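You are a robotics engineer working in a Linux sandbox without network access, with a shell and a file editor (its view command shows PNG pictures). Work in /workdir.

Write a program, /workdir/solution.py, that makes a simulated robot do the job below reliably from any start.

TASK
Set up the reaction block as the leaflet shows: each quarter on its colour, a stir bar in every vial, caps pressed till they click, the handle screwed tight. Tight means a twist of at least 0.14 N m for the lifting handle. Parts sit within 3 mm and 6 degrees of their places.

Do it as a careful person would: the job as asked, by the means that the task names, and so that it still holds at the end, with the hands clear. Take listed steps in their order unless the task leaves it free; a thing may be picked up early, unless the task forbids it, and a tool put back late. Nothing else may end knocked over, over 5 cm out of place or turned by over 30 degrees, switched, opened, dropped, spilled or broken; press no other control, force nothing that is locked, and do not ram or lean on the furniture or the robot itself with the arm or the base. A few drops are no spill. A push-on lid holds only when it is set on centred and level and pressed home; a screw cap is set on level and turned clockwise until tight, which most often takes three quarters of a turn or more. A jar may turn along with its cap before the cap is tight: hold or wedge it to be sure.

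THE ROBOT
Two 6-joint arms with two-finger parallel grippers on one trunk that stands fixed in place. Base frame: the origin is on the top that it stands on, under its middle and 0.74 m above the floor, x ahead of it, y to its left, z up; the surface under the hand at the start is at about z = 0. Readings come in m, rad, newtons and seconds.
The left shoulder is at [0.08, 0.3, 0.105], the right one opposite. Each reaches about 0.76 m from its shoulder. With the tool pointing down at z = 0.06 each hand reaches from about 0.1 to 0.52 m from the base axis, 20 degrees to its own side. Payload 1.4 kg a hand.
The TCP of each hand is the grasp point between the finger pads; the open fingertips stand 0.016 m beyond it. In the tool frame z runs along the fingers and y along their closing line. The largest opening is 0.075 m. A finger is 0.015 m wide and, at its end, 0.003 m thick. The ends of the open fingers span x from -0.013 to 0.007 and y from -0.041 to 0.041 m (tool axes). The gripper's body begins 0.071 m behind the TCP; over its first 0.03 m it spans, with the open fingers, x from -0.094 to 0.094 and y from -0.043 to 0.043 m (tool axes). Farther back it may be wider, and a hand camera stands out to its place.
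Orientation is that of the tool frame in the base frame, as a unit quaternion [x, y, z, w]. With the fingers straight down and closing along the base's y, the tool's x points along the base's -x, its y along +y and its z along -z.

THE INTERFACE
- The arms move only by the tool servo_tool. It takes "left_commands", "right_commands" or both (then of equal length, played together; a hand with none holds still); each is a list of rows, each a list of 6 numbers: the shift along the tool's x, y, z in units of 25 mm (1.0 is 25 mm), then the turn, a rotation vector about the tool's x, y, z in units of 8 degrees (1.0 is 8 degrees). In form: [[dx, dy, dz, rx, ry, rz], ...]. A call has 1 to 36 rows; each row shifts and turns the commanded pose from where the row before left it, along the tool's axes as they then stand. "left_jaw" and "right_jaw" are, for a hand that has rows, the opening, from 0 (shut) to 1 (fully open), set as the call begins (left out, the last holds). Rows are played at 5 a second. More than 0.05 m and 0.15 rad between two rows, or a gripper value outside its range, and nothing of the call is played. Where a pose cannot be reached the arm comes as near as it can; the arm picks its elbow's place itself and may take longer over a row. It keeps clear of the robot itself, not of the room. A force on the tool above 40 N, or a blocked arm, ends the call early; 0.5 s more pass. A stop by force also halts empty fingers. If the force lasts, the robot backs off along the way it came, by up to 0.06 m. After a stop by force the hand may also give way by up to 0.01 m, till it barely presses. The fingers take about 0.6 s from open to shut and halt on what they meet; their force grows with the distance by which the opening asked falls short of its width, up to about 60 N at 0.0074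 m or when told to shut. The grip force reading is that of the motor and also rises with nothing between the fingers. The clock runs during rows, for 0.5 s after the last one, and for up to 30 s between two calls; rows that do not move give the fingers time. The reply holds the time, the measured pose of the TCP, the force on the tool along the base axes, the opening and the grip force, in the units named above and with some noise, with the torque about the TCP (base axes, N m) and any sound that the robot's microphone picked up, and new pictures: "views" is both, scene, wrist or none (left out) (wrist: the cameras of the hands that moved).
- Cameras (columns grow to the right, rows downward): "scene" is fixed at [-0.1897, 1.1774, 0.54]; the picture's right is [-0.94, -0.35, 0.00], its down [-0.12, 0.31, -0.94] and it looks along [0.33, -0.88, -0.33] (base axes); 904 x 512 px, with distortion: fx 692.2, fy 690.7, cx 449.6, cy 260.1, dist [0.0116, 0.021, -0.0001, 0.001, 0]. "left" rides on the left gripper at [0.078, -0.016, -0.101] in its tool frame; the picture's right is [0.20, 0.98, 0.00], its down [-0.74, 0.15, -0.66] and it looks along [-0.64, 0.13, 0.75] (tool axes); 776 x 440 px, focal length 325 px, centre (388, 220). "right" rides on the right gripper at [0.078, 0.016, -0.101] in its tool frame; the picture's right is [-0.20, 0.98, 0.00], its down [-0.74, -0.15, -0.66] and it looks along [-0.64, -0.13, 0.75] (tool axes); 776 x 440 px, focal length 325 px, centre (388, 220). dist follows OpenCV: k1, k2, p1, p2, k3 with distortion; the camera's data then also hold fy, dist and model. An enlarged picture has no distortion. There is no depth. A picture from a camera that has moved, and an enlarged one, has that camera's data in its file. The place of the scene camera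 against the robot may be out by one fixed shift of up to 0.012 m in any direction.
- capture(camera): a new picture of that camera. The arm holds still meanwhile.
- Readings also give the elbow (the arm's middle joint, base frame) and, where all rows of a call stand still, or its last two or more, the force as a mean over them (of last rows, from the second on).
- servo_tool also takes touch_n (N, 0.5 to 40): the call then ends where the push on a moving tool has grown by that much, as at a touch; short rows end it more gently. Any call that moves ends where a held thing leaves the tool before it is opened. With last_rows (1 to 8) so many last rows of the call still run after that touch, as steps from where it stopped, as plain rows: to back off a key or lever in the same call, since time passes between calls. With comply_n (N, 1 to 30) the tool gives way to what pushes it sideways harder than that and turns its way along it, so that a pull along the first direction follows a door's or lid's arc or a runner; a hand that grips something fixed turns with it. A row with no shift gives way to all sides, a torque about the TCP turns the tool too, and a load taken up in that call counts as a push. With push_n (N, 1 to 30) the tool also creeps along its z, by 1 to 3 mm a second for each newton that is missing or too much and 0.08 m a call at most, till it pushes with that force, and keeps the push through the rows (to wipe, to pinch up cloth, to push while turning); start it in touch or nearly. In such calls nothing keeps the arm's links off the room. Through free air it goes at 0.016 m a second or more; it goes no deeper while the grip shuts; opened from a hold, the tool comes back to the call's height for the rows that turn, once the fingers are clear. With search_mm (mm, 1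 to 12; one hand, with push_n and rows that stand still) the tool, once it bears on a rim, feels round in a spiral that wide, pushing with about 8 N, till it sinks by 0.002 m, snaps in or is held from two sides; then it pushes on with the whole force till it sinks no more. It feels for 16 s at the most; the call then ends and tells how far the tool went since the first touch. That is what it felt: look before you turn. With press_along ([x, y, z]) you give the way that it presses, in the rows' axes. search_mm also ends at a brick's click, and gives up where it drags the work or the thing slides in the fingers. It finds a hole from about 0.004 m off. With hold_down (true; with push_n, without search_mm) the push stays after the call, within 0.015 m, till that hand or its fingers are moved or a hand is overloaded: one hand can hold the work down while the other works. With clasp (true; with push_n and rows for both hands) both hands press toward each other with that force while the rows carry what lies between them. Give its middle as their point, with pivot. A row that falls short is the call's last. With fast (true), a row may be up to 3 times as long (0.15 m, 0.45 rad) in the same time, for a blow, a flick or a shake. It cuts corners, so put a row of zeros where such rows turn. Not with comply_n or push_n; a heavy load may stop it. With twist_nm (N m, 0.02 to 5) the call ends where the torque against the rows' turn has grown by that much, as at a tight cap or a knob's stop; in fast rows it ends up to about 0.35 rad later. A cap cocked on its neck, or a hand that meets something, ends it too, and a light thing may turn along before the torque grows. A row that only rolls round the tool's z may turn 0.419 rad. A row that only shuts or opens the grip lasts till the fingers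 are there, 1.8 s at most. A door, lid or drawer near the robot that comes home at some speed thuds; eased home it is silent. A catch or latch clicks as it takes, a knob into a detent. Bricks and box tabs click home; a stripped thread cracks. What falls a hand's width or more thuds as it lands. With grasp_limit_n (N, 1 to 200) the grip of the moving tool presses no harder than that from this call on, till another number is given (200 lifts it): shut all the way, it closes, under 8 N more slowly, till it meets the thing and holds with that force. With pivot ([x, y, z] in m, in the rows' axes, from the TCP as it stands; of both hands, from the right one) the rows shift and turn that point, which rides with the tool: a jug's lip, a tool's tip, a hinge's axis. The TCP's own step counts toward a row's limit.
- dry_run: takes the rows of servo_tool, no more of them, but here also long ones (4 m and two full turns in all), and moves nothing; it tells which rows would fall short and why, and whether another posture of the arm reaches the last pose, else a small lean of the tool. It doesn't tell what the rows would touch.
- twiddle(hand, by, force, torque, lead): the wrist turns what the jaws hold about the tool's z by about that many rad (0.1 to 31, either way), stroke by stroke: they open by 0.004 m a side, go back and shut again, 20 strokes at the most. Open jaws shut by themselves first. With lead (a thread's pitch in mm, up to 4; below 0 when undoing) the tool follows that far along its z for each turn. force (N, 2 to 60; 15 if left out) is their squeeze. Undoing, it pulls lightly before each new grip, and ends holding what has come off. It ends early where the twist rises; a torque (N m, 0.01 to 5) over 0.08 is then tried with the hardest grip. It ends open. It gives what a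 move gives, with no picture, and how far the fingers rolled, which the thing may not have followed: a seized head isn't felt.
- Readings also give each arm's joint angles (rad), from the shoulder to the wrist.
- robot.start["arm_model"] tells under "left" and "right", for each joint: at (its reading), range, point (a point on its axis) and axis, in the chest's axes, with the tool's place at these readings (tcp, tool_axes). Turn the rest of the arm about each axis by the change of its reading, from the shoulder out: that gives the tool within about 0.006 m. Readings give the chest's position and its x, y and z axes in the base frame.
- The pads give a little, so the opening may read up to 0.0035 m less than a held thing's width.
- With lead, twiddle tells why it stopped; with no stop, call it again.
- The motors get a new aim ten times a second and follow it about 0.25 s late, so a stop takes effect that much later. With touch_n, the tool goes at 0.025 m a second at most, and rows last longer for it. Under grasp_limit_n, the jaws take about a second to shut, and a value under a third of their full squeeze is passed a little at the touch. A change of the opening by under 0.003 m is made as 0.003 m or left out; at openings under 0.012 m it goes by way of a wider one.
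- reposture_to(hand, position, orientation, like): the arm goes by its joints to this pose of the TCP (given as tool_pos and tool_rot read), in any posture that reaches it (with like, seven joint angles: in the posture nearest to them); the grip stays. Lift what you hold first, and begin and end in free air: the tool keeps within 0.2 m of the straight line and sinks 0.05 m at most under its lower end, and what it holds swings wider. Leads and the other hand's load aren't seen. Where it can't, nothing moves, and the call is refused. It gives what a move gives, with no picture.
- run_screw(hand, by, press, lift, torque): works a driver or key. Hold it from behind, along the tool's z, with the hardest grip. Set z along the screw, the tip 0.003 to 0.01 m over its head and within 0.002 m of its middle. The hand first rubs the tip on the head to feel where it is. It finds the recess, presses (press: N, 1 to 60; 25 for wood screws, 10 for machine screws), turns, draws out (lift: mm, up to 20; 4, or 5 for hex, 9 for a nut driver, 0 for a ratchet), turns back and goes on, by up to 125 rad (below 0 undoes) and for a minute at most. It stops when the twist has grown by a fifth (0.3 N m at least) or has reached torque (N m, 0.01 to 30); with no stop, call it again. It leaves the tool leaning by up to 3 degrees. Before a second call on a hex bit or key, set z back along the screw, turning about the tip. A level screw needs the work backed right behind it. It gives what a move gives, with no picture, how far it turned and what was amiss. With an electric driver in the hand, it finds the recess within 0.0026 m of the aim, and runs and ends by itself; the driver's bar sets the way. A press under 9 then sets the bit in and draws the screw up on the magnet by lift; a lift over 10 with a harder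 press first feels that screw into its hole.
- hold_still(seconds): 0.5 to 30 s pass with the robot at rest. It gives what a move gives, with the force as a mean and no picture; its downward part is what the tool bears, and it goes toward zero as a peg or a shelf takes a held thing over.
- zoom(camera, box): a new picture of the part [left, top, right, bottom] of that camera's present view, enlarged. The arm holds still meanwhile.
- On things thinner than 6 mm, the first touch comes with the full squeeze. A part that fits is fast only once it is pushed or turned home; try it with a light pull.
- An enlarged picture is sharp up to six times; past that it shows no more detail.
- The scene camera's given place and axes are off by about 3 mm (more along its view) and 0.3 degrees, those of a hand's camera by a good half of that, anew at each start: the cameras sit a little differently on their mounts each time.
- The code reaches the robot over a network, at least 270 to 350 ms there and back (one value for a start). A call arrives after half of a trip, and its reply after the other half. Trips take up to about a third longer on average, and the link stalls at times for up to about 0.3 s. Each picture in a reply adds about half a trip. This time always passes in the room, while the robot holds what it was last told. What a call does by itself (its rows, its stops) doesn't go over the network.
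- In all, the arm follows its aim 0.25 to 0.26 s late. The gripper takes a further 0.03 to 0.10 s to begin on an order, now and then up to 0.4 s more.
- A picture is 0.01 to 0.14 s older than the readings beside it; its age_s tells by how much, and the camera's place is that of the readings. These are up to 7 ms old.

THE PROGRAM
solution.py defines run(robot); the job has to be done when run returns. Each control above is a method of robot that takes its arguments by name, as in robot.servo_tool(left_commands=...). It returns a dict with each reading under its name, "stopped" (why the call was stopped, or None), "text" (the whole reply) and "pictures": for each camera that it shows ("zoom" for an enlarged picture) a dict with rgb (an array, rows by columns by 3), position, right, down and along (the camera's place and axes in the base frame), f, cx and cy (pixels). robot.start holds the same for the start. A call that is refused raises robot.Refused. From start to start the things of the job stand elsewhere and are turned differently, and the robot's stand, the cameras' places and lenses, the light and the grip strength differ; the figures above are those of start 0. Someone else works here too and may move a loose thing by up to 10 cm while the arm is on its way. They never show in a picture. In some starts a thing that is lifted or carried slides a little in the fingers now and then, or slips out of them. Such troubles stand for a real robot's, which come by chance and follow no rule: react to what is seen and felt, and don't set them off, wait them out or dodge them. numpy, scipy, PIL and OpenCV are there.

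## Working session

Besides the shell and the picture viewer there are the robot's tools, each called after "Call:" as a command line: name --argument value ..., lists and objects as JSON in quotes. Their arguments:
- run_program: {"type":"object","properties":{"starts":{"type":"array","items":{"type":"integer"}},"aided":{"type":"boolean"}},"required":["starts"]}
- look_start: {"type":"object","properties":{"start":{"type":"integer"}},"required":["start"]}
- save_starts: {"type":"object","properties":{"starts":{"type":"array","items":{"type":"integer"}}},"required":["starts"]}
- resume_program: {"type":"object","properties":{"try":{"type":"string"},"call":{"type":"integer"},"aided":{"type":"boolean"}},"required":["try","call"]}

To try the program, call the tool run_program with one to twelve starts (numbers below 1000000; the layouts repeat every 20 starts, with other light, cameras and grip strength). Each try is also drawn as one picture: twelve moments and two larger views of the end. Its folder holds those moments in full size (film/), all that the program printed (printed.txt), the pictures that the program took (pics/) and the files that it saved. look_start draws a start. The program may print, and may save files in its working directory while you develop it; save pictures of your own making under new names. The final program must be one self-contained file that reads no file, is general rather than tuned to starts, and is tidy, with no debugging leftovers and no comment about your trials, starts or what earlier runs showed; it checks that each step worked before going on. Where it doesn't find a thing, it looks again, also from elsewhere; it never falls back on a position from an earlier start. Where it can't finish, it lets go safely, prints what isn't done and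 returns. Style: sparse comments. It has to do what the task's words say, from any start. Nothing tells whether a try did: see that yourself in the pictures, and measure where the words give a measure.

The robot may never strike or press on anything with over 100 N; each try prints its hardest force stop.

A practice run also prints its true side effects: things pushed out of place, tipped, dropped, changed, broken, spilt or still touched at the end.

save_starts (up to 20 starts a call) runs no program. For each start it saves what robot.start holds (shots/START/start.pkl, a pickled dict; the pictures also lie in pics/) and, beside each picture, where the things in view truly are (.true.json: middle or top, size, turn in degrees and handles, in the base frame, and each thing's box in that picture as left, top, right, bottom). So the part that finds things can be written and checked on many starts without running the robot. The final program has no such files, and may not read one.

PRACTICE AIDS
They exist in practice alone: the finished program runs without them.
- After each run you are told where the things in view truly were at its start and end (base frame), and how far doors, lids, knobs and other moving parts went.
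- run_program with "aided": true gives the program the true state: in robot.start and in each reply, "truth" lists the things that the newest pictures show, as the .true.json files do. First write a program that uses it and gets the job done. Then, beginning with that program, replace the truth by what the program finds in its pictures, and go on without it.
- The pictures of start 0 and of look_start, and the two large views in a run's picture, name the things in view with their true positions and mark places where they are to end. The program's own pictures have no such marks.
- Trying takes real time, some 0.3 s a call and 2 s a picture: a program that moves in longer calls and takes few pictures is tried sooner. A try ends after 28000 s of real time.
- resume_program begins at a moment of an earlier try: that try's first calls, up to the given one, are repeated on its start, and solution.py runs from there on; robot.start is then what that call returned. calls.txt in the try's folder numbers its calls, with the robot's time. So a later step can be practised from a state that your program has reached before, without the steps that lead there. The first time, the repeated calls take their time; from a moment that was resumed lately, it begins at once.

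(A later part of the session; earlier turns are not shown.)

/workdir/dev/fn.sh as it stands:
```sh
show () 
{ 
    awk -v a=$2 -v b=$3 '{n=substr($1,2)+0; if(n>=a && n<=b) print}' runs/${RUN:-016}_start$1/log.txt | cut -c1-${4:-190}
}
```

Call:
run_program --starts '[22,24,26,27,28,29,30,31,40,43,58,59]'

```text
start 22: the program ran to its end; ended at 1245 s after 591 calls; force stops 0; side effects: none; picture: runs/017_start22/film.png
truly, at the start (base frame, m): round stirrer middle [0.316, 0.126, 0.059], turned -95.0 degrees; insulating ring middle [0.472, 0.501, 0.019], turned 93.0 degrees; red quarter block middle [0.44, 0.31, 0.023], turned -59.0 degrees; glass vial middle [0.496, -0.034, 0.037], turned 28.0 degrees; yellow quarter block middle [0.247, 0.504, 0.023], turned 71.0 degrees; glass vial middle [0.397, -0.249, 0.037], turned 140.0 degrees; green quarter block middle [0.29, 0.29, 0.023], turned -90.0 degrees; glass vial middle [0.365, -0.329, 0.031], turned 0.0 degrees; short stir bar middle [0.285, -0.175, 0.018], turned -90.0 degrees; blue quarter block middle [0.285, 0.385, 0.023], turned -90.0 degrees; glass vial middle [0.479, -0.324, 0.031], turned 72.0 degrees; short stir bar middle [0.285, -0.245, 0.018], turned -90.0 degrees; temperature probe middle [0.364, 0.259, 0.056], turned -90.0 degrees; vial cap middle [0.357, -0.002, 0.012], turned -107.0 degrees; vial cap middle [0.323, -0.059, 0.012], turned -26.0 degrees; vial cap middle [0.412, -0.066, 0.012], turned 52.0 degrees
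truly, at the end (base frame, m): round stirrer middle [0.316, 0.126, 0.059], turned -95.0 degrees; insulating ring middle [0.338, 0.124, 0.08], turned 30.0 degrees; red quarter block middle [0.367, 0.09, 0.089], turned -95.0 degrees; glass vial middle [0.367, 0.147, 0.108], turned -80.0 degrees; short stir bar middle [0.315, 0.153, 0.084], turned -174.0 degrees; yellow quarter block middle [0.373, 0.152, 0.089], turned -6.0 degrees; glass vial middle [0.315, 0.154, 0.108], turned 179.0 degrees; short stir bar middle [0.367, 0.152, 0.084], turned 179.0 degrees; green quarter block middle [0.31, 0.159, 0.089], turned 85.0 degrees; glass vial middle [0.362, 0.096, 0.108], turned 32.0 degrees; short stir bar middle [0.31, 0.099, 0.084], turned -68.0 degrees; blue quarter block middle [0.304, 0.095, 0.089], turned 175.0 degrees; glass vial middle [0.31, 0.1, 0.108], turned 114.0 degrees; short stir bar middle [0.362, 0.091, 0.084], turned 3.0 degrees; temperature probe middle [0.343, 0.07, 0.127], turned -84.0 degrees; vial cap middle [0.367, 0.147, 0.137], turned 105.0 degrees

start 24: the program ran to its end; ended at 1366 s after 642 calls; force stops 0; side effects: none; picture: runs/017_start24/film.png
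truly, at the start (base frame, m): round stirrer middle [0.329, 0.02, 0.059], turned -90.0 degrees; insulating ring middle [0.428, 0.385, 0.02], turned -85.0 degrees; red quarter block middle [0.471, 0.212, 0.023], turned 9.0 degrees; glass vial middle [0.55, -0.282, 0.013], turned 83.0 degrees; yellow quarter block middle [0.256, 0.428, 0.023], turned -141.0 degrees; glass vial middle [0.387, -0.346, 0.037], turned 53.0 degrees; short stir bar middle [0.285, -0.205, 0.018], turned -90.0 degrees; green quarter block middle [0.247, 0.168, 0.023], turned -82.0 degrees; glass vial middle [0.481, -0.324, 0.037], turned -95.0 degrees; short stir bar middle [0.285, -0.275, 0.018], turned -90.0 degrees; blue quarter block middle [0.282, 0.326, 0.023], turned -50.0 degrees; glass vial middle [0.499, -0.416, 0.031], turned -143.0 degrees; short stir bar middle [0.285, -0.345, 0.018], turned -90.0 degrees; temperature probe middle [0.373, 0.156, 0.056], turned -90.0 degrees; vial cap middle [0.353, -0.112, 0.012], turned 140.0 degrees; vial cap middle [0.415, -0.24, 0.012], turned -148.0 degrees
truly, at the end (base frame, m): round stirrer middle [0.329, 0.02, 0.059], turned -90.0 degrees; insulating ring middle [0.352, 0.02, 0.08], turned -134.0 degrees; red quarter block middle [0.383, -0.012, 0.089], turned -90.0 degrees; glass vial middle [0.325, -0.006, 0.108], turned 104.0 degrees; short stir bar middle [0.379, 0.044, 0.084], turned 168.0 degrees; yellow quarter block middle [0.384, 0.051, 0.089], turned -1.0 degrees; glass vial middle [0.326, 0.046, 0.108], turned -29.0 degrees; short stir bar middle [0.38, -0.008, 0.084], turned 6.0 degrees; green quarter block middle [0.321, 0.051, 0.089], turned 90.0 degrees; glass vial middle [0.379, 0.045, 0.108], turned -50.0 degrees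; short stir bar middle [0.325, 0.047, 0.084], turned 92.0 degrees; blue quarter block middle [0.32, -0.012, 0.089], turned 180.0 degrees; glass vial middle [0.378, -0.008, 0.108], turned 44.0 degrees; short stir bar middle [0.325, -0.008, 0.084], turned -44.0 degrees; temperature probe middle [0.361, -0.031, 0.127], turned -102.0 degrees; vial cap middle [0.379, 0.045, 0.137], turned 35.0 degrees

start 26: the program ran to its end; ended at 1421 s after 665 calls; force stops 0; side effects: none; picture: runs/017_start26/film.png
truly, at the start (base frame, m): round stirrer middle [0.311, 0.081, 0.059], turned -88.0 degrees; insulating ring middle [0.472, 0.438, 0.019], turned 61.0 degrees; red quarter block middle [0.45, 0.25, 0.023], turned -90.0 degrees; glass vial middle [0.458, -0.066, 0.037], turned -88.0 degrees; short stir bar middle [0.288, -0.073, 0.018], turned -88.0 degrees; yellow quarter block middle [0.285, 0.43, 0.023], turned -90.0 degrees; glass vial middle [0.26, -0.284, 0.037], turned -40.0 degrees; green quarter block middle [0.29, 0.24, 0.023], turned -90.0 degrees; glass vial middle [0.253, -0.358, 0.031], turned -45.0 degrees; short stir bar middle [0.294, -0.213, 0.018], turned -88.0 degrees; blue quarter block middle [0.285, 0.335, 0.023], turned -90.0 degrees; glass vial middle [0.391, -0.266, 0.037], turned 121.0 degrees; short stir bar middle [0.297, -0.283, 0.018], turned -88.0 degrees; temperature probe middle [0.364, 0.209, 0.056], turned -90.0 degrees; vial cap middle [0.39, -0.151, 0.012], turned 91.0 degrees; vial cap middle [0.323, -0.368, 0.006], turned 162.0 degrees
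truly, at the end (base frame, m): round stirrer middle [0.387, 0.071, 0.059], turned -88.0 degrees; insulating ring middle [0.409, 0.073, 0.08], turned 13.0 degrees; red quarter block middle [0.442, 0.041, 0.089], turned -88.0 degrees; glass vial middle [0.382, 0.098, 0.108], turned -122.0 degrees; yellow quarter block middle [0.439, 0.104, 0.089], turned 2.0 degrees; glass vial middle [0.434, 0.098, 0.108], turned -49.0 degrees; short stir bar middle [0.435, 0.1, 0.084], turned -172.0 degrees; green quarter block middle [0.377, 0.103, 0.089], turned 92.0 degrees; glass vial middle [0.436, 0.047, 0.108], turned 12.0 degrees; short stir bar middle [0.435, 0.049, 0.084], turned -39.0 degrees; blue quarter block middle [0.379, 0.039, 0.089], turned -178.0 degrees; glass vial middle [0.383, 0.045, 0.108], turned 166.0 degrees; temperature probe middle [0.422, 0.022, 0.127], turned -113.0 degrees; vial cap middle [0.434, 0.098, 0.137], turned 34.0 degrees; vial cap middle [0.436, 0.047, 0.137], turned 98.0 degrees; vial cap middle [0.383, 0.045, 0.137], turned -132.0 degrees

start 27: the program ran to its end; ended at 1358 s after 639 calls; force stops 0; side effects: none; picture: runs/017_start27/film.png
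truly, at the start (base frame, m): round stirrer middle [0.31, 0.121, 0.059], turned -98.0 degrees; insulating ring middle [0.463, 0.47, 0.02], turned 156.0 degrees; red quarter block middle [0.45, 0.303, 0.023], turned 52.0 degrees; glass vial middle [0.445, -0.034, 0.037], turned -90.0 degrees; short stir bar middle [0.275, -0.034, 0.018], turned -90.0 degrees; yellow quarter block middle [0.242, 0.499, 0.023], turned 166.0 degrees; glass vial middle [0.404, -0.128, 0.037], turned -169.0 degrees; short stir bar middle [0.276, -0.104, 0.018], turned -90.0 degrees; glass vial middle [0.448, -0.317, 0.031], turned 3.0 degrees; short stir bar middle [0.276, -0.174, 0.018], turned -90.0 degrees; blue quarter block middle [0.248, 0.387, 0.023], turned -145.0 degrees; glass vial middle [0.358, -0.152, 0.037], turned 78.0 degrees; short stir bar middle [0.276, -0.244, 0.018], turned -90.0 degrees; temperature probe middle [0.364, 0.259, 0.056], turned -90.0 degrees; vial cap middle [0.372, -0.021, 0.012], turned 34.0 degrees; vial cap middle [0.48, -0.165, 0.012], turned 50.0 degrees
truly, at the end (base frame, m): round stirrer middle [0.31, 0.121, 0.059], turned -98.0 degrees; insulating ring middle [0.332, 0.119, 0.08], turned 96.0 degrees; red quarter block middle [0.359, 0.083, 0.089], turned -97.0 degrees; glass vial middle [0.309, 0.148, 0.108], turned -114.0 degrees; short stir bar middle [0.305, 0.153, 0.084], turned -142.0 degrees; yellow quarter block middle [0.367, 0.145, 0.089], turned -8.0 degrees; glass vial middle [0.355, 0.088, 0.108], turned -6.0 degrees; short stir bar middle [0.361, 0.141, 0.084], turned -172.0 degrees; green quarter block middle [0.305, 0.154, 0.089], turned 83.0 degrees; glass vial middle [0.302, 0.095, 0.108], turned 36.0 degrees; short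 stir bar middle [0.357, 0.088, 0.084], turned -8.0 degrees; blue quarter block middle [0.297, 0.091, 0.089], turned 173.0 degrees; glass vial middle [0.361, 0.14, 0.108], turned -17.0 degrees; short stir bar middle [0.303, 0.097, 0.084], turned -52.0 degrees; temperature probe middle [0.335, 0.064, 0.127], turned -92.0 degrees; vial cap middle [0.361, 0.14, 0.137], turned 61.0 degrees

start 28: the program ran to its end; ended at 1434 s after 664 calls; force stops 0; side effects: none; picture: runs/017_start28/film.png
truly, at the start (base frame, m): round stirrer middle [0.321, 0.116, 0.059], turned -87.0 degrees; insulating ring middle [0.408, 0.531, 0.02], turned 89.0 degrees; red quarter block middle [0.431, 0.307, 0.023], turned 85.0 degrees; glass vial middle [0.498, -0.03, 0.037], turned -98.0 degrees; yellow quarter block middle [0.237, 0.511, 0.023], turned 11.0 degrees; glass vial middle [0.486, -0.091, 0.037], turned 115.0 degrees; green quarter block middle [0.29, 0.29, 0.023], turned -90.0 degrees; glass vial middle [0.254, -0.331, 0.031], turned 158.0 degrees; blue quarter block middle [0.285, 0.385, 0.023], turned -90.0 degrees; glass vial middle [0.319, -0.284, 0.037], turned 115.0 degrees; temperature probe middle [0.364, 0.259, 0.056], turned -90.0 degrees; vial cap middle [0.462, -0.32, 0.006], turned 52.0 degrees; vial cap middle [0.375, -0.187, 0.012], turned -146.0 degrees; vial cap middle [0.389, -0.298, 0.01], turned -162.0 degrees; lifting handle middle [0.365, 0.33, 0.043], turned -90.0 degrees; block board middle [0.37, 0.38, 0.018], turned -90.0 degrees
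truly, at the end (base frame, m): round stirrer middle [0.321, 0.116, 0.059], turned -87.0 degrees; insulating ring middle [0.343, 0.118, 0.08], turned 22.0 degrees; red quarter block middle [0.376, 0.086, 0.089], turned -87.0 degrees; glass vial middle [0.317, 0.141, 0.108], turned -54.0 degrees; short stir bar middle [0.28, -0.017, 0.01], turned -10.0 degrees; yellow quarter block middle [0.373, 0.15, 0.089], turned 3.0 degrees; green quarter block middle [0.311, 0.146, 0.089], turned 93.0 degrees; glass vial middle [0.318, 0.089, 0.108], turned -115.0 degrees; blue quarter block middle [0.313, 0.083, 0.089], turned -176.0 degrees; glass vial middle [0.37, 0.091, 0.108], turned -50.0 degrees; temperature probe middle [0.364, 0.259, 0.056], turned -90.0 degrees; vial cap middle [0.384, 0.003, 0.012], turned 69.0 degrees; vial cap middle [0.462, -0.32, 0.006], turned 52.0 degrees; vial cap middle [0.382, -0.169, 0.012], turned -149.0 degrees; vial cap middle [0.387, -0.293, 0.006], turned -152.0 degrees; lifting handle middle [0.343, 0.117, 0.143], turned -90.0 degrees
Stopped because the grip failed. Not done: stir bars, caps, temperature probe.

start 29: the program ran to its end; ended at 1321 s after 644 calls; force stops 0; side effects: none; picture: runs/017_start29/film.png
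truly, at the start (base frame, m): round stirrer middle [0.326, 0.12, 0.059], turned -90.0 degrees; insulating ring middle [0.475, 0.436, 0.02], turned 89.0 degrees; red quarter block middle [0.452, 0.296, 0.023], turned -124.0 degrees; glass vial middle [0.484, -0.046, 0.037], turned 30.0 degrees; yellow quarter block middle [0.252, 0.504, 0.023], turned 179.0 degrees; glass vial middle [0.475, -0.146, 0.037], turned 119.0 degrees; green quarter block middle [0.236, 0.263, 0.023], turned 60.0 degrees; glass vial middle [0.202, -0.258, 0.013], turned 90.0 degrees; blue quarter block middle [0.257, 0.41, 0.023], turned 15.0 degrees; glass vial middle [0.477, -0.213, 0.037], turned 92.0 degrees; short stir bar middle [0.285, -0.245, 0.018], turned -90.0 degrees; temperature probe middle [0.353, 0.252, 0.056], turned -87.0 degrees; vial cap middle [0.333, 0.001, 0.012], turned -137.0 degrees; vial cap middle [0.36, -0.205, 0.012], turned -56.0 degrees; vial cap middle [0.416, -0.324, 0.006], turned 177.0 degrees; vial cap middle [0.319, -0.295, 0.011], turned 70.0 degrees
truly, at the end (base frame, m): round stirrer middle [0.325, 0.12, 0.059], turned -90.0 degrees; insulating ring middle [0.348, 0.121, 0.08], turned 39.0 degrees; red quarter block middle [0.379, 0.088, 0.089], turned -90.0 degrees; glass vial middle [0.374, 0.145, 0.108], turned -36.0 degrees; short stir bar middle [0.32, 0.146, 0.084], turned -135.0 degrees; yellow quarter block middle [0.379, 0.151, 0.089], turned 0.0 degrees; glass vial middle [0.322, 0.146, 0.108], turned 144.0 degrees; short stir bar middle [0.375, 0.145, 0.084], turned -174.0 degrees; green quarter block middle [0.317, 0.152, 0.089], turned 90.0 degrees; glass vial middle [0.322, 0.094, 0.108], turned -58.0 degrees; short stir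 bar middle [0.374, 0.095, 0.084], turned -82.0 degrees; blue quarter block middle [0.316, 0.088, 0.089], turned -180.0 degrees; glass vial middle [0.373, 0.093, 0.108], turned 127.0 degrees; short stir bar middle [0.32, 0.093, 0.084], turned -49.0 degrees; temperature probe middle [0.358, 0.067, 0.127], turned -83.0 degrees; vial cap middle [0.374, 0.145, 0.137], turned 97.0 degrees

start 30: the program ran to its end; ended at 1270 s after 589 calls; force stops 0; side effects: none; picture: runs/017_start30/film.png
truly, at the start (base frame, m): round stirrer middle [0.316, 0.174, 0.059], turned -88.0 degrees; insulating ring middle [0.422, 0.523, 0.02], turned 77.0 degrees; red quarter block middle [0.45, 0.35, 0.023], turned -90.0 degrees; glass vial middle [0.549, -0.11, 0.013], turned 93.0 degrees; yellow quarter block middle [0.251, 0.556, 0.023], turned 35.0 degrees; glass vial middle [0.41, -0.272, 0.031], turned 76.0 degrees; green quarter block middle [0.29, 0.34, 0.023], turned -90.0 degrees; glass vial middle [0.197, -0.208, 0.013], turned 86.0 degrees; blue quarter block middle [0.285, 0.435, 0.023], turned -90.0 degrees; glass vial middle [0.477, -0.014, 0.037], turned 31.0 degrees; temperature probe middle [0.364, 0.309, 0.056], turned -90.0 degrees; vial cap middle [0.411, -0.138, 0.012], turned 178.0 degrees; vial cap middle [0.292, -0.277, 0.006], turned -84.0 degrees; lifting handle middle [0.365, 0.38, 0.043], turned -90.0 degrees; red hose middle [0.43, -0.338, 0.01]; blue hose middle [0.43, -0.385, 0.01]
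truly, at the end (base frame, m): round stirrer middle [0.316, 0.174, 0.059], turned -88.0 degrees; insulating ring middle [0.338, 0.175, 0.08], turned 19.0 degrees; red quarter block middle [0.371, 0.144, 0.089], turned -89.0 degrees; glass vial middle [0.312, 0.148, 0.108], turned 152.0 degrees; short stir bar middle [0.31, 0.201, 0.084], turned -133.0 degrees; yellow quarter block middle [0.369, 0.207, 0.089], turned 2.0 degrees; glass vial middle [0.312, 0.201, 0.108], turned 159.0 degrees; short stir bar middle [0.365, 0.148, 0.084], turned -89.0 degrees; green quarter block middle [0.306, 0.206, 0.089], turned 92.0 degrees; glass vial middle [0.366, 0.149, 0.108], turned 88.0 degrees; short stir bar middle [0.365, 0.203, 0.084], turned 153.0 degrees; blue quarter block middle [0.307, 0.142, 0.089], turned -178.0 degrees; glass vial middle [0.364, 0.201, 0.108], turned -80.0 degrees; short stir bar middle [0.313, 0.146, 0.084], turned -37.0 degrees; temperature probe middle [0.351, 0.122, 0.127], turned -94.0 degrees; vial cap middle [0.364, 0.201, 0.137], turned -36.0 degrees

start 31: the program ran to its end; ended at 1328 s after 636 calls; force stops 0; side effects: none; picture: runs/017_start31/film.png
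truly, at the start (base frame, m): round stirrer middle [0.326, 0.07, 0.059], turned -90.0 degrees; insulating ring middle [0.49, 0.402, 0.02], turned -96.0 degrees; red quarter block middle [0.45, 0.25, 0.023], turned -90.0 degrees; glass vial middle [0.407, -0.101, 0.037], turned 176.0 degrees; yellow quarter block middle [0.285, 0.43, 0.023], turned -90.0 degrees; glass vial middle [0.47, -0.378, 0.013], turned -178.0 degrees; green quarter block middle [0.251, 0.217, 0.023], turned -83.0 degrees; glass vial middle [0.373, -0.285, 0.037], turned 93.0 degrees; short stir bar middle [0.285, -0.225, 0.018], turned -90.0 degrees; blue quarter block middle [0.286, 0.309, 0.023], turned -127.0 degrees; glass vial middle [0.266, -0.381, 0.031], turned -30.0 degrees; short stir bar middle [0.285, -0.295, 0.018], turned -90.0 degrees; temperature probe middle [0.364, 0.209, 0.056], turned -90.0 degrees; vial cap middle [0.385, -0.05, 0.012], turned 171.0 degrees; vial cap middle [0.359, -0.215, 0.012], turned 35.0 degrees; vial cap middle [0.491, -0.17, 0.012], turned 70.0 degrees
truly, at the end (base frame, m): round stirrer middle [0.326, 0.07, 0.059], turned -90.0 degrees; insulating ring middle [0.348, 0.07, 0.08], turned -146.0 degrees; red quarter block middle [0.38, 0.039, 0.089], turned -90.0 degrees; glass vial middle [0.374, 0.096, 0.108], turned 73.0 degrees; yellow quarter block middle [0.379, 0.102, 0.089], turned 0.0 degrees; glass vial middle [0.322, 0.045, 0.108], turned -77.0 degrees; short stir bar middle [0.375, 0.097, 0.084], turned 177.0 degrees; green quarter block middle [0.316, 0.101, 0.089], turned 91.0 degrees; glass vial middle [0.374, 0.045, 0.108], turned 114.0 degrees; blue quarter block middle [0.317, 0.039, 0.089], turned -180.0 degrees; glass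 vial middle [0.321, 0.096, 0.108], turned -105.0 degrees; temperature probe middle [0.357, 0.02, 0.127], turned -76.0 degrees; vial cap middle [0.374, 0.096, 0.137], turned 45.0 degrees; vial cap middle [0.321, 0.096, 0.137], turned 69.0 degrees; vial cap middle [0.322, 0.045, 0.137], turned 93.0 degrees; vial cap middle [0.374, 0.045, 0.137], turned 5.0 degrees

start 40: the program ran to its end; ended at 1334 s after 635 calls; force stops 0; side effects: none; picture: runs/017_start40/film.png
truly, at the start (base frame, m): round stirrer middle [0.219, 0.023, 0.059], turned -89.0 degrees; insulating ring middle [0.378, 0.38, 0.019], turned 174.0 degrees; red quarter block middle [0.366, 0.207, 0.023], turned -11.0 degrees; glass vial middle [0.391, -0.124, 0.037], turned -117.0 degrees; yellow quarter block middle [0.186, 0.416, 0.023], turned -96.0 degrees; glass vial middle [0.199, -0.431, 0.031], turned -9.0 degrees; short stir bar middle [0.185, -0.205, 0.018], turned -90.0 degrees; green quarter block middle [0.19, 0.19, 0.023], turned -90.0 degrees; glass vial middle [0.291, -0.43, 0.031], turned 143.0 degrees; short stir bar middle [0.185, -0.275, 0.018], turned -90.0 degrees; blue quarter block middle [0.243, 0.304, 0.023], turned -95.0 degrees; glass vial middle [0.232, -0.351, 0.037], turned -89.0 degrees; short stir bar middle [0.185, -0.345, 0.018], turned -90.0 degrees; temperature probe middle [0.264, 0.159, 0.056], turned -90.0 degrees; vial cap middle [0.24, -0.097, 0.012], turned -141.0 degrees; vial cap middle [0.224, -0.166, 0.012], turned 123.0 degrees
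truly, at the end (base frame, m): round stirrer middle [0.219, 0.023, 0.059], turned -89.0 degrees; insulating ring middle [0.242, 0.023, 0.08], turned 106.0 degrees; red quarter block middle [0.273, -0.008, 0.089], turned -89.0 degrees; glass vial middle [0.267, 0.049, 0.108], turned 106.0 degrees; yellow quarter block middle [0.273, 0.054, 0.089], turned 1.0 degrees; glass vial middle [0.214, 0.05, 0.108], turned -61.0 degrees; green quarter block middle [0.209, 0.054, 0.089], turned 91.0 degrees; glass vial middle [0.216, -0.004, 0.108], turned -139.0 degrees; blue quarter block middle [0.21, -0.009, 0.089], turned -180.0 degrees; glass vial middle [0.268, -0.003, 0.108], turned 110.0 degrees; short stir bar middle [0.218, -0.007, 0.084], turned -156.0 degrees; temperature probe middle [0.251, -0.027, 0.127], turned -83.0 degrees; vial cap middle [0.268, -0.003, 0.137], turned -165.0 degrees; vial cap middle [0.214, 0.05, 0.137], turned 149.0 degrees; vial cap middle [0.216, -0.004, 0.137], turned 42.0 degrees; vial cap middle [0.267, 0.049, 0.137], turned -67.0 degrees

start 43: the program ran to its end; ended at 1367 s after 649 calls; force stops 0; side effects: none; picture: runs/017_start43/film.png
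truly, at the start (base frame, m): round stirrer middle [0.267, 0.069, 0.059], turned -91.0 degrees; insulating ring middle [0.38, 0.422, 0.02], turned -23.0 degrees; red quarter block middle [0.4, 0.25, 0.023], turned -90.0 degrees; glass vial middle [0.144, -0.072, 0.013], turned 95.0 degrees; short stir bar middle [0.236, -0.079, 0.018], turned -91.0 degrees; yellow quarter block middle [0.235, 0.43, 0.023], turned -90.0 degrees; glass vial middle [0.281, -0.324, 0.037], turned 167.0 degrees; short stir bar middle [0.234, -0.149, 0.018], turned -91.0 degrees; green quarter block middle [0.24, 0.24, 0.023], turned -90.0 degrees; glass vial middle [0.429, -0.375, 0.013], turned 1.0 degrees; blue quarter block middle [0.235, 0.335, 0.023], turned -90.0 degrees; glass vial middle [0.307, -0.138, 0.037], turned 18.0 degrees; short stir bar middle [0.231, -0.289, 0.018], turned -91.0 degrees; temperature probe middle [0.314, 0.209, 0.056], turned -90.0 degrees; vial cap middle [0.347, -0.073, 0.012], turned 50.0 degrees; vial cap middle [0.267, -0.275, 0.012], turned 78.0 degrees
truly, at the end (base frame, m): round stirrer middle [0.267, 0.069, 0.059], turned -91.0 degrees; insulating ring middle [0.29, 0.069, 0.08], turned -94.0 degrees; red quarter block middle [0.32, 0.037, 0.089], turned -91.0 degrees; glass vial middle [0.315, 0.043, 0.108], turned -60.0 degrees; short stir bar middle [0.316, 0.092, 0.084], turned 174.0 degrees; yellow quarter block middle [0.322, 0.099, 0.089], turned -1.0 degrees; glass vial middle [0.265, 0.096, 0.108], turned -98.0 degrees; short stir bar middle [0.263, 0.047, 0.084], turned -63.0 degrees; green quarter block middle [0.259, 0.101, 0.089], turned 90.0 degrees; glass vial middle [0.263, 0.044, 0.108], turned 171.0 degrees; short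 stir bar middle [0.265, 0.096, 0.084], turned 92.0 degrees; blue quarter block middle [0.258, 0.038, 0.089], turned 179.0 degrees; glass vial middle [0.317, 0.093, 0.108], turned -81.0 degrees; short stir bar middle [0.315, 0.045, 0.084], turned -159.0 degrees; temperature probe middle [0.3, 0.018, 0.127], turned -77.0 degrees; vial cap middle [0.317, 0.093, 0.137], turned -75.0 degrees

start 58: the program ran to its end; ended at 1293 s after 622 calls; force stops 0; side effects: none; picture: runs/017_start58/film.png
truly, at the start (base frame, m): round stirrer middle [0.324, 0.163, 0.059], turned -91.0 degrees; insulating ring middle [0.468, 0.526, 0.019], turned 176.0 degrees; red quarter block middle [0.427, 0.377, 0.023], turned 18.0 degrees; glass vial middle [0.496, 0.047, 0.037], turned -66.0 degrees; yellow quarter block middle [0.27, 0.575, 0.023], turned 30.0 degrees; glass vial middle [0.312, -0.28, 0.031], turned 62.0 degrees; short stir bar middle [0.285, -0.055, 0.018], turned -90.0 degrees; green quarter block middle [0.234, 0.302, 0.023], turned -145.0 degrees; glass vial middle [0.245, -0.207, 0.037], turned -31.0 degrees; blue quarter block middle [0.268, 0.424, 0.023], turned -88.0 degrees; glass vial middle [0.49, -0.192, 0.037], turned -3.0 degrees; short stir bar middle [0.285, -0.195, 0.018], turned -90.0 degrees; temperature probe middle [0.35, 0.301, 0.056], turned -88.0 degrees; vial cap middle [0.37, 0.015, 0.012], turned -90.0 degrees; vial cap middle [0.506, -0.091, 0.01], turned -56.0 degrees; vial cap middle [0.247, -0.271, 0.006], turned -88.0 degrees
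truly, at the end (base frame, m): round stirrer middle [0.324, 0.163, 0.059], turned -91.0 degrees; insulating ring middle [0.348, 0.162, 0.08], turned 124.0 degrees; red quarter block middle [0.378, 0.129, 0.089], turned -92.0 degrees; glass vial middle [0.374, 0.187, 0.108], turned -170.0 degrees; yellow quarter block middle [0.379, 0.193, 0.089], turned -1.0 degrees; glass vial middle [0.32, 0.136, 0.108], turned 112.0 degrees; green quarter block middle [0.315, 0.194, 0.089], turned 89.0 degrees; glass vial middle [0.321, 0.188, 0.108], turned 2.0 degrees; short stir bar middle [0.371, 0.19, 0.084], turned -149.0 degrees; blue quarter block middle [0.315, 0.131, 0.089], turned 179.0 degrees; glass vial middle [0.372, 0.134, 0.108], turned 158.0 degrees; temperature probe middle [0.357, 0.109, 0.127], turned -95.0 degrees; vial cap middle [0.374, 0.187, 0.137], turned -17.0 degrees; vial cap middle [0.372, 0.134, 0.137], turned 32.0 degrees; vial cap middle [0.321, 0.188, 0.137], turned -55.0 degrees; vial cap middle [0.32, 0.136, 0.137], turned -173.0 degrees

start 59: the program ran to its end; ended at 1270 s after 594 calls; force stops 0; side effects: none; picture: runs/017_start59/film.png
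truly, at the start (base frame, m): round stirrer middle [0.219, -0.035, 0.059], turned -94.0 degrees; insulating ring middle [0.408, 0.335, 0.02], turned -102.0 degrees; red quarter block middle [0.4, 0.15, 0.023], turned -90.0 degrees; glass vial middle [0.498, -0.303, 0.013], turned 90.0 degrees; short stir bar middle [0.235, -0.185, 0.018], turned -90.0 degrees; yellow quarter block middle [0.191, 0.347, 0.023], turned 62.0 degrees; glass vial middle [0.198, -0.282, 0.037], turned -88.0 degrees; short stir bar middle [0.235, -0.255, 0.018], turned -90.0 degrees; green quarter block middle [0.197, 0.141, 0.023], turned 30.0 degrees; glass vial middle [0.353, -0.477, 0.031], turned -83.0 degrees; short stir bar middle [0.235, -0.325, 0.018], turned -90.0 degrees; blue quarter block middle [0.235, 0.235, 0.023], turned -90.0 degrees; glass vial middle [0.369, -0.201, 0.037], turned -39.0 degrees; short stir bar middle [0.235, -0.395, 0.018], turned -90.0 degrees; vial cap middle [0.32, -0.185, 0.012], turned -90.0 degrees; vial cap middle [0.279, -0.271, 0.012], turned 3.0 degrees
truly, at the end (base frame, m): round stirrer middle [0.219, -0.035, 0.059], turned -94.0 degrees; insulating ring middle [0.242, -0.036, 0.08], turned -176.0 degrees; red quarter block middle [0.272, -0.07, 0.089], turned -94.0 degrees; glass vial middle [0.267, -0.064, 0.108], turned -156.0 degrees; short stir bar middle [0.267, -0.063, 0.084], turned -153.0 degrees; yellow quarter block middle [0.276, -0.008, 0.089], turned -4.0 degrees; glass vial middle [0.214, -0.062, 0.108], turned 111.0 degrees; short stir bar middle [0.215, -0.063, 0.084], turned 87.0 degrees; green quarter block middle [0.212, -0.003, 0.089], turned 86.0 degrees; glass vial middle [0.271, -0.013, 0.108], turned -43.0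 degrees; blue quarter block middle [0.208, -0.066, 0.089], turned 176.0 degrees; glass vial middle [0.217, -0.009, 0.108], turned 41.0 degrees; temperature probe middle [0.25, -0.088, 0.127], turned -76.0 degrees; vial cap middle [0.271, -0.013, 0.137], turned -101.0 degrees; vial cap middle [0.267, -0.064, 0.137], turned -77.0 degrees; vial cap middle [0.214, -0.062, 0.137], turned -50.0 degrees
```

```bash
cd /workdir; cp -r src old/src_017; for s in 22 24 26 27 28 29 30 31 40 43 58 59; do echo "== $s"; grep -E "TROUBLE|LOST|STOPPED|Hopeless:" runs/017_start$s/log.txt | grep -v "stopped in row.*torque" | cut -c1-130 | head -16; done
```

```text
== 22
== 24
== 26
[345 823 cpu52] TROUBLE the grip failed
== 27
[261 655 cpu37] TROUBLE the grip failed
[582 1258 cpu93] TROUBLE a part was not where it had been
== 28
[64 174 cpu20] STOPPED stopped in row 5 (left hand): the held thing left the tool; the commanded pose is now the measured one
[64 174 cpu20] LOST Ring [417.723 514.8    43.705]
[104 239 cpu25] TROUBLE a part was not where it had been
[308 746 cpu48] TROUBLE the grip failed
[435 985 cpu66] TROUBLE the grip failed
[440 994 cpu67] TROUBLE a part was not where it had been
[449 1012 cpu67] STOPPED stopped in row 4 (left hand): the held thing left the tool; the commanded pose is now the measured one
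[449 1012 cpu67] LOST Bar [306.704 -57.296 115.925]
[463 1035 cpu69] TROUBLE a part was not where it had been
[473 1058 cpu71] TROUBLE the grip failed
[479 1072 cpu72] TROUBLE a part was not where it had been
[488 1089 cpu74] TROUBLE the grip failed
[500 1110 cpu75] TROUBLE the grip failed
[553 1212 cpu79] TROUBLE the grip failed
[560 1224 cpu80] TROUBLE the grip failed
[570 1238 cpu81] TROUBLE the grip failed
== 29
== 30
[510 1130 cpu101] TROUBLE a part had shifted
== 31
[113 246 cpu22] TROUBLE the part slid in the fingers
[113 246 cpu22] TROUBLE the place is out of reach with this grip
[115 249 cpu23] TROUBLE the place is out of reach with this grip
[141 290 cpu27] STOPPED stopped in row 5 (left hand): the held thing left the tool; the commanded pose is now the measured one
[141 290 cpu27] LOST Quarter [279.592 430.722  61.056]
[197 386 cpu39] TROUBLE a part was not where it had been
== 40
[119 264 cpu22] STOPPED stopped in row 5 (left hand): the held thing left the tool; the commanded pose is now the measured one
[119 264 cpu22] LOST Quarter [199.681 193.024  59.978]
== 43
[558 1219 cpu110] TROUBLE a part was not where it had been
== 58
== 59
```

```bash
cd /workdir; ls; wc -l src/*.py; source dev/fn.sh; RUN=017 show 28 405 580 200 | head -150
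```

```text
__pycache__
build.sh
dev
devlib.py
ed.py
layouts.txt
mont.py
old
pics
rec.py
runs
shots
solution.py
src
start0
view
   143 src/a_kin.py
   287 src/b_shapes.py
    81 src/c_view.py
   190 src/d_fit.py
    55 src/dbg.py
   237 src/e_arm.py
   144 src/f_room.py
   299 src/g_find.py
   169 src/h_cell.py
   255 src/i_plan.py
   574 src/j_job.py
  2434 total
[405 927 cpu62] at grasp [ 1.962 -2.088  0.507] [ 0.372  3.011 -1.96 ] [-0.2   5.4  -0.1   0.    0.01 -0.06]
[406 929 cpu62] gap 0.0172 0.018
[410 944 cpu64] align 0.7305 786 cam [ 1.52  -0.074 -0.161  2.086  5.11   5.504]
[410 944 cpu64] held 0 0 [0. 0. 0. 0. 0. 0.] TR [nan nan nan] tilt -1/13
[413 949 cpu64] align 0.7309 524 cam [-0.395 -0.782 -0.031  1.156  0.446 -1.362]
[413 949 cpu64] held 0 0 [0. 0. 0. 0. 0. 0.] TR [nan nan nan] tilt -1/0
[413 949 cpu64] line up 0 [ 0.138 -0.664 -0.365] [-0.033  0.031  0.066]
[414 949 cpu64] align 0.7255 519 cam [-0.011 -0.012 -0.004 -0.06   0.694 -0.219]
[414 949 cpu64] held 0 0 [0. 0. 0. 0. 0. 0.] TR [nan nan nan] tilt -1/0
[414 949 cpu64] line up 1 [ 0.101 -0.625  1.632] [-0.029 -0.009  0.106]
[418 956 cpu64] bar over [ 0.567 -0.153 -0.314]
[422 962 cpu65] align 0.7366 495 cam [ 0.053 -0.091  1.343  2.752 -8.185  0.337]
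[422 962 cpu65] floor points 293 1.7734
[422 962 cpu65] bar 0.425 None
[422 962 cpu66] PLAN Bar label 1.2186 left [279.858 -45.828  17.982] tilt 30.0  [321.032 128.61  146.716]
[424 968 cpu66] inspect Bar 0.8161 [  3.21   -1.21   -0.076 -23.765   1.056 -39.106] TR [nan nan nan] tilt -1/1
[426 971 cpu66] inspect Bar 0.7512 [-0.191  0.266  0.877  9.196 -0.321 11.961] TR [nan nan nan] tilt -1/1
[433 982 cpu66] at grasp [-0.003 -2.208  1.11 ] [ 0.424  2.724 -3.193] [-0.3   0.3  -3.1  -0.03 -0.08  0.03]
[435 985 cpu66] TROUBLE the grip failed
[435 985 cpu66] PLAN Bar label 1.5865 left [ 274.024 -185.294   17.732] tilt 30.0  [321.032 128.61  146.716]
[437 991 cpu66] inspect Bar 0.0 [-2.232 -0.967  0.007 -0.029  0.003  8.016] TR [nan nan nan] tilt -1/0
[440 994 cpu67] seek 0 (array([ 0.282, -0.115,  0.017]), np.float64(0.30731298975521), np.float64(0.72)) None
[440 994 cpu67] TROUBLE a part was not where it had been
[440 994 cpu67] PLAN Bar label 1.3304 left [ 282.417 -115.403   16.678] tilt 22.5  [321.032 128.61  146.716]
[442 998 cpu67] inspect Bar 0.5768 [ 0.743  0.476 -0.173  0.09   6.216 66.474] TR [nan nan nan] tilt -1/0
[444 1002 cpu67] inspect Bar 0.4776 [-1.606 -0.103 -0.266  0.157  0.552 17.649] TR [nan nan nan] tilt -1/0
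[446 1006 cpu67] at grasp [-0.715  0.403  1.877] [-0.715  0.403  1.877] [ 1.    0.2   2.2   0.02  0.06 -0.09]
[447 1008 cpu67] gap 0.0158 0.018
[449 1012 cpu67] STOPPED stopped in row 4 (left hand): the held thing left the tool; the commanded pose is now the measured one
[449 1012 cpu67] LOST Bar [306.704 -57.296 115.925]
[454 1020 cpu68] seek 0 (array([ 0.259, -0.032,  0.014]), np.float64(0.3572695530038429), np.float64(0.72)) None
[454 1020 cpu68] PLAN Bar label 2.3564 left [282.876 -46.772  18.783] tilt 30.0  [321.032 128.61  146.716]
[456 1023 cpu68] inspect Bar 0.3178 [ -3.146  12.477  -0.156  -1.266   0.441 -20.238] TR [nan nan nan] tilt -1/1
[459 1028 cpu68] seek 0 None None
[461 1031 cpu69] seek 1 None None
[463 1035 cpu69] seek 2 None None
[463 1035 cpu69] TROUBLE a part was not where it had been
[463 1035 cpu70] PLAN Bar label 3.128 left [259.065 -31.665  14.345] tilt 0.0 relay [276.  464.    9.7]
[465 1043 cpu71] inspect Bar 0.6758 [-0.084 -0.205 -0.491 -1.513 -4.541  6.042] TR [nan nan nan] tilt -1/0
[467 1047 cpu71] inspect Bar 0.75 [  2.033  -1.444  -2.917  -5.082 -20.243   9.219] TR [nan nan nan] tilt -1/1
[469 1051 cpu71] at grasp [-0.46  -1.648  7.009] [-0.46  -1.648  7.009] [ 0.2  -1.8   5.8  -0.05  0.05 -0.03]
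[471 1055 cpu71] gap 0.0 0.018
[473 1058 cpu71] TROUBLE the grip failed
[473 1058 cpu72] PLAN Bar label 3.1741 right [ 271.671 -255.067   17.1  ] tilt 0.0 relay [ 288.  -148.     9.7]
[476 1068 cpu72] inspect Bar 0.0472 [ 3.577  2.653 -0.036 -2.124  0.044 66.726] TR [nan nan nan] tilt -1/1
[479 1072 cpu72] seek 0 (array([ 0.201, -0.225,  0.014]), np.float64(0.518976444012894), np.float64(0.66)) None
[479 1072 cpu72] TROUBLE a part was not where it had been
[479 1072 cpu73] PLAN Bar label 3.2122 right [ 200.531 -224.962   13.812] tilt 0.0 relay [ 288.  -148.     9.7]
[481 1076 cpu74] inspect Bar 0.6968 [-0.939  1.197  0.541 -1.513  0.391 25.597] TR [nan nan nan] tilt -1/0
[483 1079 cpu74] inspect Bar 0.6946 [ -0.787   0.218   0.418 -10.074   2.361  -2.251] TR [nan nan nan] tilt -1/0
[485 1083 cpu74] at grasp [-0.156 -0.053  0.264] [-0.156 -0.053  0.264] [ 0.2  -0.3   2.5   0.03  0.09 -0.02]
[486 1086 cpu74] gap 0.0 0.018
[488 1089 cpu74] TROUBLE the grip failed
[488 1089 cpu75] PLAN Bar label 3.3298 right [261.013 -33.315  11.945] tilt 15.0 relay [168.   48.    3.7]
[490 1094 cpu75] inspect Bar 0.7917 [ -1.82    0.835   0.27   -1.077  -1.754 -49.312] TR [nan nan nan] tilt -1/1
[492 1096 cpu75] inspect Bar 0.7778 [ 0.651  0.289 -0.42   0.372  1.079  8.328] TR [nan nan nan] tilt -1/1
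[496 1103 cpu75] at grasp [-1.323 -2.099  6.839] [-1.323 -2.099  6.839] [ 0.   -1.1   5.9  -0.09  0.02  0.04]
[498 1107 cpu75] gap 0.0 0.018
[500 1110 cpu75] TROUBLE the grip failed
[500 1110 cpu76] PLAN Bar label 3.6761 right [ 198.805 -223.546   10.771] tilt 30.0 relay [168.   48.    3.7]
[502 1114 cpu76] inspect Bar 0.7429 [  0.166  -9.453  -0.835 -21.601   5.5   -26.055] TR [nan nan nan] tilt -1/1
[504 1118 cpu76] inspect Bar 0.7243 [ -0.179  -0.394  -1.299 -16.916   5.039 -27.439] TR [nan nan nan] tilt -1/2
[506 1122 cpu76] at grasp [ 0.15  -1.067 -0.238] [ 0.15  -1.067 -0.238] [-1.9  -0.4   0.8  -0.06  0.03 -0.06]
[507 1124 cpu76] gap 0.0175 0.018
[510 1130 cpu76] in hand 0 0 TR [nan nan nan] tilt -1/0
[513 1136 cpu76] put down 0.003 [2.461 7.355 8.934] [-0.6   0.5   6.3  -0.13  0.02 -0.05]
[516 1141 cpu76] PLAN Bar label 1.1017 left [168.   48.    3.7] tilt 30.0  [321.032 128.61  146.716]
[519 1153 cpu77] inspect Bar 0.8737 [ 1.967  5.323  1.254 -0.004  0.242 40.377] TR [nan nan nan] tilt -1/0
[524 1161 cpu77] at grasp [0.079 2.286 2.62 ] [0.052 1.767 3.067] [ 1.1   5.7   7.9  -0.09  0.19 -0.18]
[526 1164 cpu77] gap 0.0175 0.018
[529 1169 cpu77] align 0.7438 648 cam [ 0.448 -1.232 -1.546 -1.726  0.32   1.139]
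[529 1169 cpu77] held 0 0 [0. 0. 0. 0. 0. 0.] TR [nan nan nan] tilt -1/11
[533 1175 cpu78] align 0.7304 438 cam [ 0.561  0.053  1.251 -0.696 -4.439  1.808]
[533 1175 cpu78] held 0 0 [0. 0. 0. 0. 0. 0.] TR [nan nan nan] tilt -1/1
[533 1175 cpu78] line up 0 [-0.291 -0.726  2.447] [ 0.466  0.221 -0.127]
[536 1178 cpu78] align 0.7192 423 cam [-0.544  0.073  0.63  -1.76  -1.986 -1.163]
[536 1178 cpu78] held 0 0 [0. 0. 0. 0. 0. 0.] TR [nan nan nan] tilt -1/1
[536 1178 cpu78] line up 1 [-1.27   0.496  0.742] [ 0.006 -0.104  0.036]
[540 1184 cpu78] bar over [ 0.274 -0.087 -0.536]
[544 1193 cpu79] align 0.7636 529 cam [ 0.378 -0.017  0.484  4.405  6.366 -0.102]
[544 1193 cpu79] floor points 293 1.6591
[544 1193 cpu79] bar 0.552 None
[544 1193 cpu79] PLAN Bar label 2.6064 right [259.844 -32.191  12.635] tilt 37.5  [372.74   76.653 146.379]
[547 1203 cpu79] inspect Bar 0.7568 [ 5.619  4.122 -2.459  2.044  8.348 46.306] TR [nan nan nan] tilt -1/1
[549 1205 cpu79] inspect Bar 0.8889 [  0.914   2.546  -1.34   -0.774  -3.474 -14.801] TR [nan nan nan] tilt -1/1
[551 1210 cpu79] at grasp [-0.584 -3.833  8.418] [-0.584 -3.833  8.418] [-3.4  -8.7   7.6  -0.05 -0.12  0.03]
[553 1212 cpu79] TROUBLE the grip failed
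[553 1212 cpu80] PLAN Bar label 3.5181 right [266.377 -25.523   8.835] tilt 37.5  [372.74   76.653 146.379]
[555 1214 cpu80] inspect Bar 0.8583 [  2.69    2.318  -0.236  -1.088  -4.22  -23.125] TR [nan nan nan] tilt -1/1
[557 1219 cpu80] at grasp [-1.782 -5.909  7.684] [-1.782 -5.909  7.684] [-4.2  -8.    9.7  -0.09 -0.12 -0.06]
[560 1224 cpu80] TROUBLE the grip failed
[560 1224 cpu81] PLAN Bar label 4.4052 right [269.067 -23.205  14.283] tilt 37.5  [372.74   76.653 146.379]
[562 1226 cpu81] inspect Bar 0.7222 [ -1.218  -4.345  -3.813  -3.286 -10.661 -21.68 ] TR [nan nan nan] tilt -1/2
[567 1234 cpu81] at grasp [-2.587 -3.902  4.374] [-2.587 -3.902  4.374] [-1.6  -4.5   7.2  -0.03  0.    0.01]
[570 1238 cpu81] TROUBLE the grip failed
[570 1238 cpu82] PLAN Bar label 5.2989 right [267.849 -27.55   12.845] tilt 37.5  [372.74   76.653 146.379]
[572 1240 cpu82] inspect Bar 0.7778 [  1.264   1.933  -2.708  -2.395  -7.707 -13.498] TR [nan nan nan] tilt -1/2
[574 1245 cpu82] at grasp [-2.811 -5.763  4.219] [-2.811 -5.763  4.219] [-4.6  -9.7   9.7  -0.05 -0.1   0.02]
[577 1249 cpu82] TROUBLE the grip failed
[577 1249 cpu83] PLAN Bar label 5.4698 left [269.114 -25.616  12.355] tilt 7.5 relay [276.  464.    9.7]
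[580 1261 cpu83] inspect Bar 0.6842 [  0.558  -2.481  -0.896  -0.976  -3.835 103.231] TR [nan nan nan] tilt -1/2
```

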